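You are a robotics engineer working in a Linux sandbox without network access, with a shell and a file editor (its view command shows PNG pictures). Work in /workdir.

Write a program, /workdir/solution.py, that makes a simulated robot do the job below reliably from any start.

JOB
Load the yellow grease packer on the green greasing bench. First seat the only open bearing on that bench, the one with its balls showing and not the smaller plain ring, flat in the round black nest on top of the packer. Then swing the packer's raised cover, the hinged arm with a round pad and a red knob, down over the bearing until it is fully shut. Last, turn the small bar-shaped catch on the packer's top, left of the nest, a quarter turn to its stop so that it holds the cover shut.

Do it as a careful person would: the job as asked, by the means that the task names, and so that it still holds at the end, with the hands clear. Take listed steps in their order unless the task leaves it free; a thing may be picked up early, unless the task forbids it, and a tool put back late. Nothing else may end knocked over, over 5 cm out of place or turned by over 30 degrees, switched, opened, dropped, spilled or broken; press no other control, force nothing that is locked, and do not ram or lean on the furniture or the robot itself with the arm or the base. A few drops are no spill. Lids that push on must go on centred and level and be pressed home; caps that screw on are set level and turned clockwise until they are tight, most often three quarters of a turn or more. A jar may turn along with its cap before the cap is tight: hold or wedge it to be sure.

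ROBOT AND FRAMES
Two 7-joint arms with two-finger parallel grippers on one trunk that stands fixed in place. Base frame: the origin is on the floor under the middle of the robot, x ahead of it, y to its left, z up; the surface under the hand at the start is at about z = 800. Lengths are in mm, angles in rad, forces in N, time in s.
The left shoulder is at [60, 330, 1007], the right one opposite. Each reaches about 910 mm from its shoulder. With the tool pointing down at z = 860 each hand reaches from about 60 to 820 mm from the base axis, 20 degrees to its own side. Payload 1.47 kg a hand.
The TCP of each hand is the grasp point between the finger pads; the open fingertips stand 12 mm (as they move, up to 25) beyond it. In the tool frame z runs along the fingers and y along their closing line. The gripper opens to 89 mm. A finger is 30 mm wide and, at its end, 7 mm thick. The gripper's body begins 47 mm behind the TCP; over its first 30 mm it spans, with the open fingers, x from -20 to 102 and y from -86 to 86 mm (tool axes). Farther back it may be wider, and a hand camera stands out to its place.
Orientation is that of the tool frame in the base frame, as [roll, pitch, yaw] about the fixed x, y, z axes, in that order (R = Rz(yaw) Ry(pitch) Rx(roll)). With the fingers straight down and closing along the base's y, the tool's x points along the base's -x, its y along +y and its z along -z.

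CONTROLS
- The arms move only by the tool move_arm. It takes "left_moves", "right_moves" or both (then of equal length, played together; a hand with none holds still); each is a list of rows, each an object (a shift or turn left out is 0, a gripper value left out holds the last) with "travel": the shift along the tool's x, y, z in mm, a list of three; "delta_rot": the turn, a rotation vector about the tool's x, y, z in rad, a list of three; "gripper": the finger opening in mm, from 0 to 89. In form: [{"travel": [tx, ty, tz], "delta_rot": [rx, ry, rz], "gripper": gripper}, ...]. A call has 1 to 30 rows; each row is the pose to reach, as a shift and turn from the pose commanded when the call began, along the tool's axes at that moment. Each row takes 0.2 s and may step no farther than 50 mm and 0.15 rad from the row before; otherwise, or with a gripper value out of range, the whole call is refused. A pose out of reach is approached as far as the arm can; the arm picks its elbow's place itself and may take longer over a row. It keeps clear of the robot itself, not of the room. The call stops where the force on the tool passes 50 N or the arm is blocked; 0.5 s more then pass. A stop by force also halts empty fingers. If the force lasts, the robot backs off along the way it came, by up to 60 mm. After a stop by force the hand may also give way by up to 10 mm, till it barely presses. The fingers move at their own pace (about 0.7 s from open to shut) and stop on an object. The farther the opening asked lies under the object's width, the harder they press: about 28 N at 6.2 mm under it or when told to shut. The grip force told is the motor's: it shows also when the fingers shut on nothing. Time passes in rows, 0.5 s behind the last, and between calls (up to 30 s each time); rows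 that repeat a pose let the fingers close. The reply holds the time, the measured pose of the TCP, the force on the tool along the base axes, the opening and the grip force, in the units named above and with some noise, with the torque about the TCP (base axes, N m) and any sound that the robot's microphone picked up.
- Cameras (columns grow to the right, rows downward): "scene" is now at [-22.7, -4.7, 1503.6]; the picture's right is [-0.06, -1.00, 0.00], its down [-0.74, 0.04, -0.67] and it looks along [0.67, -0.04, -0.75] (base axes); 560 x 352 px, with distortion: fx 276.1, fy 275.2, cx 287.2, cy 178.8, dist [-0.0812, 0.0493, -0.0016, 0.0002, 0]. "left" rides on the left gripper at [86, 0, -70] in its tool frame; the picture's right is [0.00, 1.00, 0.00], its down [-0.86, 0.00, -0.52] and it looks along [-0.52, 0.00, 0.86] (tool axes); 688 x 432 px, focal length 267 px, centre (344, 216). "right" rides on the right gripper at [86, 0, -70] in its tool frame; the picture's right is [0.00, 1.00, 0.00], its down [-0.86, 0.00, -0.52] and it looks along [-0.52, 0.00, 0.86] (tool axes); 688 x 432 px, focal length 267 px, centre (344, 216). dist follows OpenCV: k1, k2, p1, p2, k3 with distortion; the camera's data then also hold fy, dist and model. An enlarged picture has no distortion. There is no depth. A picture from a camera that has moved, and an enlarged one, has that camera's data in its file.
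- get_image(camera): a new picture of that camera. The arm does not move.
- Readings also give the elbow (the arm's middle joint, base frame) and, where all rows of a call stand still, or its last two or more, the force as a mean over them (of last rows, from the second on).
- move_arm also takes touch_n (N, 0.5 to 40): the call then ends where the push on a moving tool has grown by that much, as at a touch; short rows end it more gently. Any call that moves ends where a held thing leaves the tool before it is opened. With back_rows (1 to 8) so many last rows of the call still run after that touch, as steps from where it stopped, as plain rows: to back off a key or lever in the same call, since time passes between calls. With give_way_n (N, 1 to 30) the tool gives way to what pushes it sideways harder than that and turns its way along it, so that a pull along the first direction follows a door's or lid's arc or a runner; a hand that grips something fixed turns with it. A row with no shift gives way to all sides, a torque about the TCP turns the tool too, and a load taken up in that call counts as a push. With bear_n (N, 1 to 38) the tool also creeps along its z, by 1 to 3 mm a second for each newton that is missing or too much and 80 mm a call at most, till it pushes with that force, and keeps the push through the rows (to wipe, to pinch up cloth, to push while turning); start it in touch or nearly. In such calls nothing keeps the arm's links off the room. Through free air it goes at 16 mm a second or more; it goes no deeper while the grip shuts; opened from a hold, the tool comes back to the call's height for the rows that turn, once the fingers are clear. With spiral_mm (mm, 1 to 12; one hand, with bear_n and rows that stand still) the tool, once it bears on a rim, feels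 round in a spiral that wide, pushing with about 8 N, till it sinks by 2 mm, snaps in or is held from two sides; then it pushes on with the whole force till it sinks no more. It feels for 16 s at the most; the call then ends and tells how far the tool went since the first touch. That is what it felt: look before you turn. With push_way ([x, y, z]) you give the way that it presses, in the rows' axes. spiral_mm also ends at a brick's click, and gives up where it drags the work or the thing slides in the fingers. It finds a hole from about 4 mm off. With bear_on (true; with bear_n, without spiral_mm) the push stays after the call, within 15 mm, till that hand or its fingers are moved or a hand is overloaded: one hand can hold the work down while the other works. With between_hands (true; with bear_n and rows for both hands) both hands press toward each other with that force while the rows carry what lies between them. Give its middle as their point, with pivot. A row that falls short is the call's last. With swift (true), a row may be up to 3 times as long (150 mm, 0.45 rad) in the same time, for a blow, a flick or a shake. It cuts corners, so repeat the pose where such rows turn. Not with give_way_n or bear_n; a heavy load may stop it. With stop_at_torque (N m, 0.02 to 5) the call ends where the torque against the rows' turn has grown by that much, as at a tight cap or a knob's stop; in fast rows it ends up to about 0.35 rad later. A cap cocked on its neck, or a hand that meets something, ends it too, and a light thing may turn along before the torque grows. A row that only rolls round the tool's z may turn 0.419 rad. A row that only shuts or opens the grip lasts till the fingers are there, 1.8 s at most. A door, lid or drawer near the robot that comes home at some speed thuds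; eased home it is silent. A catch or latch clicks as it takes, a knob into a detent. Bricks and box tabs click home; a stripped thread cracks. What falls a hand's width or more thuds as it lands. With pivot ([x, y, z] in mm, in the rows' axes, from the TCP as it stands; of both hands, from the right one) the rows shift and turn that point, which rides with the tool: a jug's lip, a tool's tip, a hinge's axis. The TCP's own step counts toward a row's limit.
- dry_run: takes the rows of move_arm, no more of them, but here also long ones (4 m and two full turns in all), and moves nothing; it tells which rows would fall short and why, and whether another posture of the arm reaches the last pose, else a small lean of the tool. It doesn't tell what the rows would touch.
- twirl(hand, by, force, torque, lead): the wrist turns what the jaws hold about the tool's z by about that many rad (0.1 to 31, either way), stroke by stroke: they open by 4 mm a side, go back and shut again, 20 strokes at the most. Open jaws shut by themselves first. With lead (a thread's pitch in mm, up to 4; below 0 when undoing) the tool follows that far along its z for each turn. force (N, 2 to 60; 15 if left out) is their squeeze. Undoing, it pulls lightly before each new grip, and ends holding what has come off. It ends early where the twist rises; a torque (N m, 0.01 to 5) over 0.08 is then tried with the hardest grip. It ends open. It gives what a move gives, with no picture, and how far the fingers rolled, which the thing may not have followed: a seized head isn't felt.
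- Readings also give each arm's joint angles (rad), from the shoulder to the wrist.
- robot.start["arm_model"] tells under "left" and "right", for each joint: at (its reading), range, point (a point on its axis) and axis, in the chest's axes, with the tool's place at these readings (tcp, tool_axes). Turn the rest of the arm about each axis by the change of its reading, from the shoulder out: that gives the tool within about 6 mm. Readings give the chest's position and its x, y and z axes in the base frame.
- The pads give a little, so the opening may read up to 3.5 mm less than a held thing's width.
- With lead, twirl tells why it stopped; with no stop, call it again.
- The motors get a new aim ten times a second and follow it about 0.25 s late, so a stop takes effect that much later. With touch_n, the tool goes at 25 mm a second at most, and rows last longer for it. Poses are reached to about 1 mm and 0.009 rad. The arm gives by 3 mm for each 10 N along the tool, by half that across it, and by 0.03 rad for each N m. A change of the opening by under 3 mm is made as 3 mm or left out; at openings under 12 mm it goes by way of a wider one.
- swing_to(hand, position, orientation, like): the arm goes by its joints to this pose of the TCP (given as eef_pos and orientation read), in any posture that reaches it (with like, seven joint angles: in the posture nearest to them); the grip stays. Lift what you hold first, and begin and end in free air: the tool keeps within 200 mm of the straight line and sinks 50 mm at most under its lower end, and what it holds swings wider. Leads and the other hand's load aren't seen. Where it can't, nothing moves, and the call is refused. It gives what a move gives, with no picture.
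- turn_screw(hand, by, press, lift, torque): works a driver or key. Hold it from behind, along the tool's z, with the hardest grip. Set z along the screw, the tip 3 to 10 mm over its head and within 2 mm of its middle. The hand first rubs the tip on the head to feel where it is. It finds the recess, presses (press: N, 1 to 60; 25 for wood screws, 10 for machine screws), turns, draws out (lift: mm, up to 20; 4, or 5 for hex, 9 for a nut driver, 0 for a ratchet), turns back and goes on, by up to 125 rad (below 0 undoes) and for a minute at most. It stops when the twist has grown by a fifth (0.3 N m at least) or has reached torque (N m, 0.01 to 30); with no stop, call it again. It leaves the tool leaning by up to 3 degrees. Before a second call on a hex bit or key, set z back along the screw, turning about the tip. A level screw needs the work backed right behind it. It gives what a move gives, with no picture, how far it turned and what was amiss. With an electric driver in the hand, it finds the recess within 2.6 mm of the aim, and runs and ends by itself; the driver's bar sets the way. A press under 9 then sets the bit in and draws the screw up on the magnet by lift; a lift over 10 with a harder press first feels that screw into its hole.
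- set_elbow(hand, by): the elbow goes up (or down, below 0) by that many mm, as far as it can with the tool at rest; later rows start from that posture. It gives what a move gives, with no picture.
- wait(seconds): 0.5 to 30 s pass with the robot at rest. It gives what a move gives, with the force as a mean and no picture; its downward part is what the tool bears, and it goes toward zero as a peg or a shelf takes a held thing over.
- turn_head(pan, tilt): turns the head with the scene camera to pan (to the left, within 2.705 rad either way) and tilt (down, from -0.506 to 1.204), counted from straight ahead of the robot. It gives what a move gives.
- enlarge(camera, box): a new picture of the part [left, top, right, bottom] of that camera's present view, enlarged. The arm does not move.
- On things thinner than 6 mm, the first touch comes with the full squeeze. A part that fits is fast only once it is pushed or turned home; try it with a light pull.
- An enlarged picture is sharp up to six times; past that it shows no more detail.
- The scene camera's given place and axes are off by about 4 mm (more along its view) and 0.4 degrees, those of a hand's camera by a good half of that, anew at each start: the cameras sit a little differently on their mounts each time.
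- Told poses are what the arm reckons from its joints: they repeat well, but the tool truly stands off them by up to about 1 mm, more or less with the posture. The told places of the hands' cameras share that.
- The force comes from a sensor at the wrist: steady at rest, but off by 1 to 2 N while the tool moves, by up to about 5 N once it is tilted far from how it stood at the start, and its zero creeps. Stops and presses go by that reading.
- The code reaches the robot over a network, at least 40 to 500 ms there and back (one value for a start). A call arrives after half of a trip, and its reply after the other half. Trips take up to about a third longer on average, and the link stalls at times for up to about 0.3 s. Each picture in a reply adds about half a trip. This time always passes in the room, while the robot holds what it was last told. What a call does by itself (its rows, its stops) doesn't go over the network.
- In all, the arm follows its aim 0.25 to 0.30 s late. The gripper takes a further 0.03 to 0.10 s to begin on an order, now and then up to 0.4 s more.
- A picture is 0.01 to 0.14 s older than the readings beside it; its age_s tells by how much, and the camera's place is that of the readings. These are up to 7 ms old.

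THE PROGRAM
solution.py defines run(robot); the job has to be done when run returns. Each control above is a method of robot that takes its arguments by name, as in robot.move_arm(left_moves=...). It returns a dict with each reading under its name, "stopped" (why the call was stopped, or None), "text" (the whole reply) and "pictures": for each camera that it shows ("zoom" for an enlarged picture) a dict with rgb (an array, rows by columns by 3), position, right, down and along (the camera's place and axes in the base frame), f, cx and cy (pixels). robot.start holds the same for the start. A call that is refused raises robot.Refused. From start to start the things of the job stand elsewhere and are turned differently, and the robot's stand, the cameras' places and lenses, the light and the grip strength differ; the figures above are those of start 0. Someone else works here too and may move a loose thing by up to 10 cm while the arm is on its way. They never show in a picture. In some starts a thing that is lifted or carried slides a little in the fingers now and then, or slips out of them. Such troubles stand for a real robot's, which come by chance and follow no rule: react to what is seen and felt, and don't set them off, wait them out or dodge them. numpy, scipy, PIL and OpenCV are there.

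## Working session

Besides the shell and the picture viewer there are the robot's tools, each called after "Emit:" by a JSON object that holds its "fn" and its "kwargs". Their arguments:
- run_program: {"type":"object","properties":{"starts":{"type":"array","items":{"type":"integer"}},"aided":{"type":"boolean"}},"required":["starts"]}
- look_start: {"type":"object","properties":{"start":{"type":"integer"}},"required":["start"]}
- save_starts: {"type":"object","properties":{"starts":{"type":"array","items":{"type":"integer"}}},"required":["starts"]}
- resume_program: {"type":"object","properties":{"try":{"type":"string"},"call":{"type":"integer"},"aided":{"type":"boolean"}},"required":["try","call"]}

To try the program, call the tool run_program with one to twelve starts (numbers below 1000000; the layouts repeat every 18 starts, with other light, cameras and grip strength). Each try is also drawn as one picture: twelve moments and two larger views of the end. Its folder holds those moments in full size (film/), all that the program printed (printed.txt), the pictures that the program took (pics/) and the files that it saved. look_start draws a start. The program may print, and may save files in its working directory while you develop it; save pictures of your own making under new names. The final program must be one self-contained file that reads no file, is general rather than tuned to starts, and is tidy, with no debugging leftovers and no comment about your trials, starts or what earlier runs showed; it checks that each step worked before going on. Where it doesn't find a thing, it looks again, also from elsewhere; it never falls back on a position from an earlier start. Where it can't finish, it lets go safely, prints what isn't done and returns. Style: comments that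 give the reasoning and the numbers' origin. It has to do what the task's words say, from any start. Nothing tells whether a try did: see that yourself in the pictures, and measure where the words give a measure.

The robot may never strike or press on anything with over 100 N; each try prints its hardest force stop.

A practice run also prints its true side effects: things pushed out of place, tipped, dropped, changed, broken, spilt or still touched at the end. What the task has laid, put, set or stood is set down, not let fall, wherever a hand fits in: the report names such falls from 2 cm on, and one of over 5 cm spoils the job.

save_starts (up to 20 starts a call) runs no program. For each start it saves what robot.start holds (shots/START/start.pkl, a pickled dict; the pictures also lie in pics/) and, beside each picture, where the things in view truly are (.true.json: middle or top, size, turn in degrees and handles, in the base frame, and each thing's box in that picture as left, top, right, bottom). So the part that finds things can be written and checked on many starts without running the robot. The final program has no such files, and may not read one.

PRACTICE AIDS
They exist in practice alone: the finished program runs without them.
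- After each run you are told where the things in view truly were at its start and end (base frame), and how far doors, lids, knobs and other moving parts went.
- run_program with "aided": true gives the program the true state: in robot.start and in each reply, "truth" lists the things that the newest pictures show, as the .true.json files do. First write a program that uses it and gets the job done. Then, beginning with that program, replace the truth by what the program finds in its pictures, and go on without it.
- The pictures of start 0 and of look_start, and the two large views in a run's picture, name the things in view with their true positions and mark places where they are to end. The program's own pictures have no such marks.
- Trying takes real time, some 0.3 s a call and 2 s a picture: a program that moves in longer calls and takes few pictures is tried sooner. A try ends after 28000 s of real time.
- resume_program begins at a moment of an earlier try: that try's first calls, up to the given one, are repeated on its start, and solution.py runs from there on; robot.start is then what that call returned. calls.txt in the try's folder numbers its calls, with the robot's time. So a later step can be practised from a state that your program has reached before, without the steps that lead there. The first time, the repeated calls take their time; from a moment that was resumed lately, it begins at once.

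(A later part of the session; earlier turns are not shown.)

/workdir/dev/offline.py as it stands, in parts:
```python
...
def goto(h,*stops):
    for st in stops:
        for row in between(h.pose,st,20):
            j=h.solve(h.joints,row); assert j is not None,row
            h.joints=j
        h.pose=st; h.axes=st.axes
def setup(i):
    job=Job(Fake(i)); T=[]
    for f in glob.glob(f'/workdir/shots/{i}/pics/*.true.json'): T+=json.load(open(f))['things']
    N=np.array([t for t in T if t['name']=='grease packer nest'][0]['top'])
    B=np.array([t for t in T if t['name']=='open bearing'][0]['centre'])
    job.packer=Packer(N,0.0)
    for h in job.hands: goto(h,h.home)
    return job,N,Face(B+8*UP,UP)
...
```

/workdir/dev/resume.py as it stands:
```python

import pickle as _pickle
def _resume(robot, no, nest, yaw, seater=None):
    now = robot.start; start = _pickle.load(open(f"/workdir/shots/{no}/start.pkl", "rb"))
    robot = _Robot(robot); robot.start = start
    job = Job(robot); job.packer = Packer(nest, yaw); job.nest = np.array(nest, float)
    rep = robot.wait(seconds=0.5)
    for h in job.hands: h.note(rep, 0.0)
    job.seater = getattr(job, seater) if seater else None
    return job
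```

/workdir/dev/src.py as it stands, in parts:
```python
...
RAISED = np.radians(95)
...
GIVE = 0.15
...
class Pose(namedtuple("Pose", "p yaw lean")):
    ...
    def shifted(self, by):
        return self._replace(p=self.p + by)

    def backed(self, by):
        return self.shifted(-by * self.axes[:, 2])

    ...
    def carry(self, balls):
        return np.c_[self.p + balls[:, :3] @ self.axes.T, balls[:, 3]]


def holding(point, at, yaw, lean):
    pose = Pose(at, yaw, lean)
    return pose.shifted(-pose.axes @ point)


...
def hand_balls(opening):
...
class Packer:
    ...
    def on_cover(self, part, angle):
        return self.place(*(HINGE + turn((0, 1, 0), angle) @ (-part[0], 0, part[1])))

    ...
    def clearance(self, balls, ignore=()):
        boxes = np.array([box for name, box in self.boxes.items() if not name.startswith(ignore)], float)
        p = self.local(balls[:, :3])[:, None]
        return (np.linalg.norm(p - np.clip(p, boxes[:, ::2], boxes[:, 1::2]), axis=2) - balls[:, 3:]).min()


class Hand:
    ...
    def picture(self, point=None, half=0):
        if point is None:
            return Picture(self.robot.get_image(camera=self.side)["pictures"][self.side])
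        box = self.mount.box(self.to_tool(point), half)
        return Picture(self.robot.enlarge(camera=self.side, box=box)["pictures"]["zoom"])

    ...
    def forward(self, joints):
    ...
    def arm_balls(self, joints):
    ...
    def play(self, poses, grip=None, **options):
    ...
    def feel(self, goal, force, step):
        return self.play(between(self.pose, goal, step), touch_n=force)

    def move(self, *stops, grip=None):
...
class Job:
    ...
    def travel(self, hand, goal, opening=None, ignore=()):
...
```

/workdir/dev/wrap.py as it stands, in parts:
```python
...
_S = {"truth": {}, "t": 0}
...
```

Emit:
{"fn": "resume_program", "kwargs": {"try": "015_start15", "call": 26, "aided": true}}

```text
start 15: the program ran to its end; ended at 51 s after 5 calls; force stops 0; side effects: none; picture: runs/016_start15/film.png
truly, at the start (base frame, mm): open bearing middle [525.0, 50.0, 808.0], turned 164.0 degrees; grease packer nest top [665.0, 25.0, 868.0], turned -90.0 degrees; grease packer clamp middle [791.0, 25.0, 1009.0], turned to 95.0 degrees (shut 0.0, open 95.0); grease packer catch middle [621.0, 78.0, 922.0], turned to 90.0 degrees (shut 0.0, open 90.0); shrink freezer power switch middle [560.0, 290.0, 1000.0], turned to 90.0 degrees (shut 0.0, open 90.0); grease pump lever middle [690.0, -150.0, 1024.0], turned to -0.0 degrees (shut 0.0, open 50.0); grease rag middle [410.0, -248.0, 801.0], its own corners [[320.0, -182.0, 801.0], [321.0, -183.0, 803.0], [516.0, -222.0, 802.0], [516.0, -219.0, 801.0]], 53% lying open; inner ring middle [420.0, 45.0, 808.0], turned 78.0 degrees; inner ring middle [525.0, 50.0, 808.0], turned to 0.0 degrees (shut 0.0, open 360.0); steel ball middle [720.0, -350.0, 1028.0], turned 90.0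 degrees
truly, at the end (base frame, mm): open bearing middle [525.0, 50.0, 808.0], turned 164.0 degrees; grease packer nest top [665.0, 25.0, 868.0], turned -90.0 degrees; grease packer clamp middle [788.0, 25.0, 1009.0], turned to 93.6 degrees (shut 0.0, open 95.0); grease packer catch middle [621.0, 78.0, 922.0], turned to 90.0 degrees (shut 0.0, open 90.0); grease pump lever middle [690.0, -150.0, 1024.0], turned to -0.0 degrees (shut 0.0, open 50.0); grease cartridge middle [801.0, -100.0, 895.0], turned -90.0 degrees; shrink freezer power switch middle [560.0, 290.0, 1000.0], turned to 90.0 degrees (shut 0.0, open 90.0); inner ring middle [525.0, 50.0, 808.0], turned to 0.0 degrees (shut 0.0, open 360.0); shrink freezer door middle [577.0, 510.0, 990.0], turned to 0.0 degrees (shut 0.0, open 115.0); steel ball middle [720.0, -350.0, 1028.0], turned 90.0 degrees; steel ball middle [720.0, -350.0, 1014.0], turned 90.0 degrees; steel ball middle [720.0, -350.0, 1000.0], turned 90.0 degrees; steel ball middle [720.0, -350.0, 986.0], turned 90.0 degrees; steel ball middle [720.0, -350.0, 972.0], turned 90.0 degrees; steel ball middle [720.0, -350.0, 959.0], turned 90.0 degrees; steel ball middle [720.0, -350.0, 945.0], turned 90.0 degrees
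truly, parts that move: grease packer clamp turns from 0 (shut) to 95 (open) degrees: 95 at the start, 13.3 to 95 on the way, 93.6 at the end; grease packer catch turns from 0 (shut) to 90 (open) degrees: 90 at the start, 90 to 90 on the way, 90 at the end; shrink freezer power switch turns from 0 (shut) to 90 (open) degrees: 90 at the start, 90 to 90 on the way, 90 at the end; grease pump lever turns from 0 (shut) to 50 (open) degrees: -0 at the start, -0 to -0 on the way, -0 at the end; inner ring turns from 0 (shut) to 360 (open) degrees: 0 at the start, 0 to 0 on the way, 0 at the end; shrink freezer door turns from 0 (shut) to 115 (open) degrees: 0 at the start, 0 to 0 on the way, 0 at the end; ball dispenser plunger slides from 0 (shut) to 23 (open) mm: -0 at the start, -0 to -0 on the way, -0 at the end; inner ring turns from 0 (shut) to 360 (open) degrees: 0 at the start, 0 to 0 on the way, 0 at the end
Pose(p=array([ 780.8,   25. , 1087.2]), yaw=np.float64(0.007663481447074183), lean=np.float64(1.063023837705386))
every row is in reach
   #3 t48.7 r n2 [ 724.7   14.1 1113.1] [1.05, -3.14] F [ 1.4  0.3 -0.7] w 44.8 j3,7 -0.232 -1.883   
t: 48.7
left_eef_pos: [269.6, 419.2, 1180.2]
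left_orientation: [3.14, 0.004, -2.246]
left_contact_force: [0.2, -0.4, 0.0]
left_ft_torque: [0.05, 0.04, 0.0]
left_gripper_width: 76.0
left_grip_force: 0.0
left_joint angles: [0.764, -0.956, -0.456, 1.991, -0.415, 2.021, -1.946]
left_elbow: [-77.0, 494.1, 1214.1]
right_eef_pos: [724.7, 14.1, 1113.1]
right_orientation: [-3.119, 1.046, -3.14]
right_contact_force: [1.4, 0.3, -0.7]
right_ft_torque: [-0.02, 0.01, -0.04]
right_gripper_width: 44.8
right_grip_force: 0.0
right_joint angles: [0.735, 0.435, -0.232, 1.466, -0.953, 0.513, -1.883]
right_elbow: [194.0, -225.1, 1250.8]
right joints allow a turn about the tool's z of: [6.109, -1.222]
chest position: [-0.0, -0.0, 1006.9]
chest axes: [[1.0, 0.0, 0.0], [0.0, 1.0, 0.0], [0.0, 0.0, 1.0]]
head pan, tilt: [0.0, 0.867]
[  5.1 -10.4  -8.1] [ 0.7  0.4 -0.2  1.5 -1.   0.5 -1.9]
[  5.4 -10.5  -8.3] [0.735, 0.436, -0.232, 1.464, -0.951, 0.515, -1.885]
[  5.4 -10.5  -8.3] [0.735, 0.436, -0.232, 1.464, -0.951, 0.515, -1.885]
```

```bash
cd /workdir && cat > /tmp/t.py <<'E'
exec(open('/workdir/dev/offline.py').read())
def solve(self,joints,pose):
    goal=pose.axes
    for _ in range(40):
        tcp,axes,points,spins=self.forward(joints)
        error=np.r_[(pose.p-tcp)/300,np.cross(axes.T,goal.T).sum(0)/2]
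        if np.abs(error).max()<3e-3: return joints
        J=np.vstack([np.cross(spins,tcp-points).T/300,spins.T])
        joints=joints+J.T@np.linalg.solve(J@J.T+1e-3*np.eye(6),error)
    return None
Hand.solve=solve
for nx in (565,615,665):
  for ny in (-75,25):
    for side in ('right','left'):
      out=[]
      for lean in (0.5,0.6,0.7,0.8,0.9,1.05):
        job,N,B=setup(0); pk=Packer((nx,ny),0.0); h=getattr(job,side)
        at=lambda a: holding((0,0,15),pk.on_cover((178,2),a),0.0,lean)
        try:
            goto(h,at(RAISED).backed(70)); js=[h.joints[5]]; ds=[]
            for a in np.linspace(RAISED,0,8):
                goto(h,at(a)); js.append(h.joints[5]); P=h.forward(h.joints)[2]; ds.append(np.linalg.norm(P[4]-P[0]))
            out.append(f"{lean}: d{max(ds):.0f} j6 {js[0]:.2f}/{js[1]:.2f}/{min(js):.2f}")
        except AssertionError: out.append(f"{lean}: --")
      print(nx,ny,side[0],' | '.join(out))
E
python3 /tmp/t.py
```

```text
565 -75 r 0.5: d567 j6 1.06/0.92/0.45 | 0.6: d544 j6 0.89/0.76/0.40 | 0.7: d523 j6 0.75/0.61/0.39 | 0.8: d505 j6 0.62/0.49/0.43 | 0.9: d492 j6 0.53/0.39/0.39 | 1.05: d484 j6 0.45/0.33/0.33
565 -75 l 0.5: d640 j6 1.40/1.23/0.62 | 0.6: d620 j6 1.14/1.03/0.59 | 0.7: d601 j6 0.98/0.88/0.59 | 0.8: d584 j6 0.87/0.77/0.62 | 0.9: d571 j6 0.78/0.69/0.68 | 1.05: d556 j6 0.73/0.64/0.64
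565 25 r 0.5: d613 j6 1.21/1.07/0.55 | 0.6: d592 j6 1.03/0.91/0.51 | 0.7: d572 j6 0.88/0.77/0.51 | 0.8: d555 j6 0.76/0.66/0.55 | 0.9: d542 j6 0.68/0.57/0.57 | 1.05: d529 j6 0.62/0.52/0.52
565 25 l 0.5: d589 j6 1.12/0.99/0.50 | 0.6: d567 j6 0.96/0.83/0.46 | 0.7: d546 j6 0.81/0.69/0.46 | 0.8: d529 j6 0.69/0.58/0.49 | 0.9: d516 j6 0.60/0.49/0.49 | 1.05: d505 j6 0.54/0.45/0.45
615 -75 r 0.5: d608 j6 1.14/1.01/0.41 | 0.6: d584 j6 0.93/0.82/0.34 | 0.7: d562 j6 0.75/0.65/0.31 | 0.8: d543 j6 0.60/0.50/0.33 | 0.9: d528 j6 0.48/0.37/0.37 | 1.05: d518 j6 0.37/0.27/0.27
615 -75 l 0.5: -- | 0.6: -- | 0.7: d635 j6 1.04/0.98/0.52 | 0.8: d618 j6 0.88/0.82/0.53 | 0.9: d603 j6 0.76/0.70/0.58 | 1.05: d588 j6 0.67/0.61/0.61
615 25 r 0.5: -- | 0.6: d629 j6 1.10/1.01/0.46 | 0.7: d608 j6 0.91/0.83/0.43 | 0.8: d590 j6 0.76/0.68/0.45 | 0.9: d576 j6 0.65/0.57/0.50 | 1.05: d562 j6 0.55/0.47/0.47
615 25 l 0.5: d628 j6 1.23/1.10/0.47 | 0.6: d605 j6 1.00/0.90/0.40 | 0.7: d584 j6 0.83/0.73/0.38 | 0.8: d566 j6 0.68/0.59/0.40 | 0.9: d551 j6 0.57/0.48/0.47 | 1.05: d539 j6 0.48/0.39/0.39
665 -75 r 0.5: d649 j6 1.40/1.29/0.39 | 0.6: d626 j6 1.02/0.95/0.28 | 0.7: d603 j6 0.80/0.73/0.21 | 0.8: d583 j6 0.62/0.56/0.19 | 0.9: d567 j6 0.46/0.40/0.24 | 1.05: d553 j6 0.31/0.24/0.23
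665 -75 l 0.5: -- | 0.6: -- | 0.7: -- | 0.8: -- | 0.9: d637 j6 0.78/0.78/0.47 | 1.05: d620 j6 0.63/0.61/0.57
665 25 r 0.5: -- | 0.6: -- | 0.7: d646 j6 1.01/1.01/0.36 | 0.8: d628 j6 0.80/0.77/0.33 | 0.9: d612 j6 0.65/0.62/0.37 | 1.05: d595 j6 0.50/0.46/0.44
665 25 l 0.5: -- | 0.6: d645 j6 1.14/1.09/0.36 | 0.7: d624 j6 0.89/0.84/0.30 | 0.8: d604 j6 0.71/0.66/0.29 | 0.9: d589 j6 0.56/0.51/0.34 | 1.05: d574 j6 0.42/0.37/0.36
```

```bash
cd /workdir && python3 - <<'E'
s=open('/tmp/t.py').read()
s=s[:s.index('for nx in')]+'''
for nx in (565,615,665):
  for ny in (-75,-25,25):
    for side in ('right','left'):
      out=[]
      for lean,end in ((0.5,0.2),(0.6,0.2),(0.7,0.2),(0.8,0.2),(0.7,0.0),(0.8,0.0)):
        job,N,B=setup(0); pk=Packer((nx,ny),0.0); h=getattr(job,side)
        at=lambda a: holding((0,0,17),pk.on_cover((176,2),a),0.0,end+(lean-end)*a/RAISED)
        try:
            goto(h,at(RAISED).backed(70)); js=[h.joints[5]]; ds=[]; cl=[]
            for a in np.linspace(RAISED,0,12):
                goto(h,at(a)); js.append(h.joints[5]); P=h.forward(h.joints)[2]; ds.append(np.linalg.norm(P[4]-P[0]))
                cl.append(pk.clearance(np.vstack([at(a).carry(hand_balls(32)),h.arm_balls(h.joints)]),("cover","nest","body")))
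            out.append(f"{lean}/{end}: d{max(ds):.0f} j{min(js):.2f} c{min(cl):.0f}")
        except AssertionError: out.append(f"{lean}/{end}: --")
      print(nx,ny,side[0],' | '.join(out))
'''
exec(s)
E
```

```text
565 -75 r 0.5/0.2: d566 j0.74 c15 | 0.6/0.2: d543 j0.74 c15 | 0.7/0.2: d521 j0.61 c15 | 0.8/0.2: d503 j0.49 c15 | 0.7/0.0: d521 j0.61 c7 | 0.8/0.0: d503 j0.49 c7
565 -75 l 0.5/0.2: d639 j0.89 c15 | 0.6/0.2: d619 j0.89 c15 | 0.7/0.2: d600 j0.88 c15 | 0.8/0.2: d583 j0.77 c15 | 0.7/0.0: d600 j0.88 c7 | 0.8/0.0: d583 j0.77 c7
565 -25 r 0.5/0.2: d588 j0.78 c15 | 0.6/0.2: d565 j0.78 c15 | 0.7/0.2: d545 j0.68 c15 | 0.8/0.2: d527 j0.56 c15 | 0.7/0.0: d545 j0.68 c7 | 0.8/0.0: d527 j0.56 c7
565 -25 l 0.5/0.2: d612 j0.83 c15 | 0.6/0.2: d591 j0.83 c15 | 0.7/0.2: d571 j0.78 c15 | 0.8/0.2: d554 j0.67 c15 | 0.7/0.0: d571 j0.78 c7 | 0.8/0.0: d554 j0.67 c7
565 25 r 0.5/0.2: d612 j0.82 c15 | 0.6/0.2: d591 j0.83 c15 | 0.7/0.2: d571 j0.77 c15 | 0.8/0.2: d554 j0.65 c15 | 0.7/0.0: d571 j0.77 c7 | 0.8/0.0: d554 j0.65 c7
565 25 l 0.5/0.2: d588 j0.78 c15 | 0.6/0.2: d565 j0.78 c15 | 0.7/0.2: d545 j0.69 c15 | 0.8/0.2: d528 j0.58 c15 | 0.7/0.0: d545 j0.69 c7 | 0.8/0.0: d528 j0.58 c7
615 -75 r 0.5/0.2: d607 j0.77 c15 | 0.6/0.2: d583 j0.77 c15 | 0.7/0.2: d560 j0.64 c15 | 0.8/0.2: d541 j0.49 c15 | 0.7/0.0: d560 j0.64 c7 | 0.8/0.0: d541 j0.49 c7
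615 -75 l 0.5/0.2: -- | 0.6/0.2: -- | 0.7/0.2: d634 j0.94 c15 | 0.8/0.2: d616 j0.81 c15 | 0.7/0.0: d634 j0.97 c7 | 0.8/0.0: d616 j0.81 c7
615 -25 r 0.5/0.2: d627 j0.81 c15 | 0.6/0.2: d604 j0.81 c15 | 0.7/0.2: d582 j0.72 c15 | 0.8/0.2: d564 j0.58 c15 | 0.7/0.0: d582 j0.72 c7 | 0.8/0.0: d564 j0.58 c7
615 -25 l 0.5/0.2: -- | 0.6/0.2: d628 j0.87 c15 | 0.7/0.2: d607 j0.83 c15 | 0.8/0.2: d589 j0.69 c15 | 0.7/0.0: d607 j0.83 c7 | 0.8/0.0: d589 j0.69 c7
615 25 r 0.5/0.2: -- | 0.6/0.2: d628 j0.87 c15 | 0.7/0.2: d607 j0.82 c15 | 0.8/0.2: d589 j0.68 c15 | 0.7/0.0: d607 j0.82 c7 | 0.8/0.0: d589 j0.68 c7
615 25 l 0.5/0.2: d627 j0.81 c15 | 0.6/0.2: d604 j0.81 c15 | 0.7/0.2: d583 j0.73 c15 | 0.8/0.2: d564 j0.59 c15 | 0.7/0.0: d583 j0.73 c7 | 0.8/0.0: d564 j0.59 c7
665 -75 r 0.5/0.2: d648 j0.82 c15 | 0.6/0.2: d624 j0.82 c15 | 0.7/0.2: d602 j0.73 c15 | 0.8/0.2: d582 j0.55 c15 | 0.7/0.0: d602 j0.73 c7 | 0.8/0.0: d582 j0.55 c7
665 -75 l 0.5/0.2: -- | 0.6/0.2: -- | 0.7/0.2: -- | 0.8/0.2: -- | 0.7/0.0: -- | 0.8/0.0: --
665 -25 r 0.5/0.2: -- | 0.6/0.2: d644 j0.87 c15 | 0.7/0.2: d622 j0.83 c15 | 0.8/0.2: d603 j0.64 c15 | 0.7/0.0: d622 j0.83 c7 | 0.8/0.0: d603 j0.64 c7
665 -25 l 0.5/0.2: -- | 0.6/0.2: -- | 0.7/0.2: d645 j0.93 c15 | 0.8/0.2: d626 j0.78 c15 | 0.7/0.0: d645 j1.00 c7 | 0.8/0.0: d626 j0.78 c7
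665 25 r 0.5/0.2: -- | 0.6/0.2: -- | 0.7/0.2: d645 j0.93 c15 | 0.8/0.2: d626 j0.77 c15 | 0.7/0.0: d645 j1.00 c7 | 0.8/0.0: d626 j0.77 c7
665 25 l 0.5/0.2: -- | 0.6/0.2: d644 j0.87 c15 | 0.7/0.2: d622 j0.83 c15 | 0.8/0.2: d603 j0.65 c15 | 0.7/0.0: d622 j0.83 c7 | 0.8/0.0: d603 j0.65 c7
```

```bash
cd /workdir && cat > dev/exp_cover.py <<'E'

def run(robot):
    job = _resume(robot, 15, (665.6, 23.5, 875.9), 0.0017, "left"); robot = job.robot
    packer = job.packer; hand = job.left
    _S["quiet"] = True
    for pad, r, lean, grip in ((15, 178, 0.7, 19), (19, 178, 0.7, 19), (19, 172, 0.7, 21), (12, 180, 0.7, 21)):
        at = lambda a: holding((0, 0, pad), packer.on_cover((r, 2), a), packer.yaw, 0.2 + (lean - 0.2) * a / RAISED)
        print("X", pad, r, lean, grip)
        job.travel(hand, at(RAISED).backed(60), 45)
        hand.feel(at(RAISED), 5, 5); hand.grip(45); free = hand.force; hand.grip(grip)
        aside = packer.axes[:, 1]
        shift = ((hand.pose.p - at(RAISED).p) + GIVE * (hand.force - free)) @ aside * aside
        last = RAISED
        for a in (1.1, 0.6, 0.25, 1.0, RAISED - 0.01):
            hand.play([at(b).shifted(shift) for b in np.linspace(last, a, 9)[1:]]); last = a
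            off = hand.pose.p - at(a).p - shift
            hand.picture()
            print(f"  cmd {np.degrees(a):.1f}", "true", _S["truth"]["grease packer clamp"]["now"], "off", off, "F", hand.force, hand.opening, hand.joints[4:].round(2).tolist())
        hand.grip(45); hand.move(hand.pose.backed(60))
E
cat dev/src.py dev/wrap.py dev/resume.py dev/exp_cover.py > solution.py; sed -n 5,10p runs/015_start15/calls.txt
```

```text
5 10.9 s move_arm
6 11.0 s get_image
7 12.9 s move_arm
8 13.0 s enlarge
9 18.8 s move_arm
10 20.2 s move_arm
```

Emit:
{"fn": "resume_program", "kwargs": {"try": "015_start15", "call": 8, "aided": true}}

```text
start 15: the program crashed; ended at 68 s after 34 calls; force stops 0; side effects: none; picture: runs/017_start15/film.png
truly, at the start (base frame, mm): open bearing middle [525.0, 50.0, 808.0], turned 164.0 degrees; grease packer nest top [665.0, 25.0, 868.0], turned -90.0 degrees; grease packer clamp middle [791.0, 25.0, 1009.0], turned to 95.0 degrees (shut 0.0, open 95.0); grease packer catch middle [621.0, 78.0, 922.0], turned to 90.0 degrees (shut 0.0, open 90.0); shrink freezer power switch middle [560.0, 290.0, 1000.0], turned to 90.0 degrees (shut 0.0, open 90.0); grease pump lever middle [690.0, -150.0, 1024.0], turned to -0.0 degrees (shut 0.0, open 50.0); grease rag middle [410.0, -248.0, 801.0], its own corners [[320.0, -182.0, 801.0], [321.0, -183.0, 803.0], [516.0, -222.0, 802.0], [516.0, -219.0, 801.0]], 53% lying open; inner ring middle [420.0, 45.0, 808.0], turned 78.0 degrees; inner ring middle [525.0, 50.0, 808.0], turned to 0.0 degrees (shut 0.0, open 360.0); steel ball middle [720.0, -350.0, 1028.0], turned 90.0 degrees
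truly, at the end (base frame, mm): open bearing middle [525.0, 50.0, 808.0], turned 164.0 degrees; grease packer nest top [665.0, 25.0, 868.0], turned -90.0 degrees; grease packer clamp middle [786.0, 25.0, 1009.0], turned to 92.4 degrees (shut 0.0, open 95.0); grease packer catch middle [621.0, 78.0, 922.0], turned to 90.0 degrees (shut 0.0, open 90.0); grease pump lever middle [690.0, -150.0, 1024.0], turned to -0.0 degrees (shut 0.0, open 50.0); grease cartridge middle [801.0, -100.0, 895.0], turned -90.0 degrees; shrink freezer power switch middle [560.0, 290.0, 1000.0], turned to 90.0 degrees (shut 0.0, open 90.0); steel ball middle [720.0, -350.0, 1028.0], turned 90.0 degrees; inner ring middle [525.0, 50.0, 808.0], turned to 0.0 degrees (shut 0.0, open 360.0); steel ball middle [720.0, -350.0, 1014.0], turned 90.0 degrees; steel ball middle [720.0, -350.0, 1000.0], turned 90.0 degrees; steel ball middle [720.0, -350.0, 986.0], turned 90.0 degrees; steel ball middle [720.0, -350.0, 972.0], turned 90.0 degrees; steel ball middle [720.0, -350.0, 959.0], turned 90.0 degrees; steel ball middle [720.0, -350.0, 945.0], turned 90.0 degrees; steel ball middle [720.0, -350.0, 931.0], turned 90.0 degrees
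truly, parts that move: grease packer clamp turns from 0 (shut) to 95 (open) degrees: 95 at the start, 11.6 to 95 on the way, 92.4 at the end; grease packer catch turns from 0 (shut) to 90 (open) degrees: 90 at the start, 90 to 90 on the way, 90 at the end; shrink freezer power switch turns from 0 (shut) to 90 (open) degrees: 90 at the start, 90 to 90 on the way, 90 at the end; grease pump lever turns from 0 (shut) to 50 (open) degrees: -0 at the start, -0 to -0 on the way, -0 at the end; inner ring turns from 0 (shut) to 360 (open) degrees: 0 at the start, 0 to 0 on the way, 0 at the end; shrink freezer door turns from 0 (shut) to 115 (open) degrees: 0 at the start, 0 to 0 on the way, 0 at the end; ball dispenser plunger slides from 0 (shut) to 23 (open) mm: -0 at the start, -0 to -0 on the way, -0 at the end; inner ring turns from 0 (shut) to 360 (open) degrees: 0 at the start, 0 to 0 on the way, 0 at the end
X 15 178 0.7 19
  cmd 63.0 true 60.3 off [ 0.2 -0.  -1.4] F [0.7 3.  0.2] 23.9 [-0.03, 0.88, -2.64]
  cmd 34.4 true 30.0 off [ 2.4 -0.1 -3.5] F [10.1  0.3 -1. ] 23.9 [-0.05, 0.87, -2.59]
  cmd 14.3 true 11.6 off [0.5 0.1 4.1] F [11.2  0.   0.1] 23.9 [0.03, 0.87, -2.62]
  cmd 57.3 true 53.5 off [-4.2 -0.3  6. ] F [-6.8  5.7  7.5] 23.9 [-0.04, 0.94, -2.63]
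  cmd 94.4 true 93.9 off [ 1.7 -0.1  3.6] F [0.8 3.4 7.4] 23.9 [0.02, 0.83, -2.68]
X 19 178 0.7 19
  cmd 63.0 true 60.5 off [ 0.1 -0.2 -1.7] F [1.8 2.7 0.1] 23.9 [-0.05, 0.89, -2.62]
  cmd 34.4 true 31.3 off [ 2.  -0.2 -1.9] F [ 9.6  0.4 -0.6] 23.9 [-0.06, 0.88, -2.58]
  cmd 14.3 true 12.6 off [0.8 0.  3.8] F [8.2 1.  0.1] 23.9 [0.02, 0.88, -2.61]
  cmd 57.3 true 53.1 off [-4.6 -0.   5.8] F [-5.8  5.3  6.2] 23.9 [-0.06, 0.93, -2.62]
  cmd 94.4 true 92.4 off [ 1.2 -0.   5.6] F [0.9 2.2 9.1] 23.9 [0.0, 0.83, -2.67]
Traceback (most recent call last):
  File "solution.py", line 930, in run
    hand.grip(45); hand.move(hand.pose.backed(60))
                   ~~~~~~~~~^^^^^^^^^^^^^^^^^^^^^^
  File "solution.py", line 449, in move
    if self.play(poses, grip):
       ~~~~~~~~~^^^^^^^^^^^^^
  File "solution.py", line 436, in play
    raise Mishap(f"the {self.side} arm fell short of its goal")
<run_path>.Mishap: the left arm fell short of its goal
```

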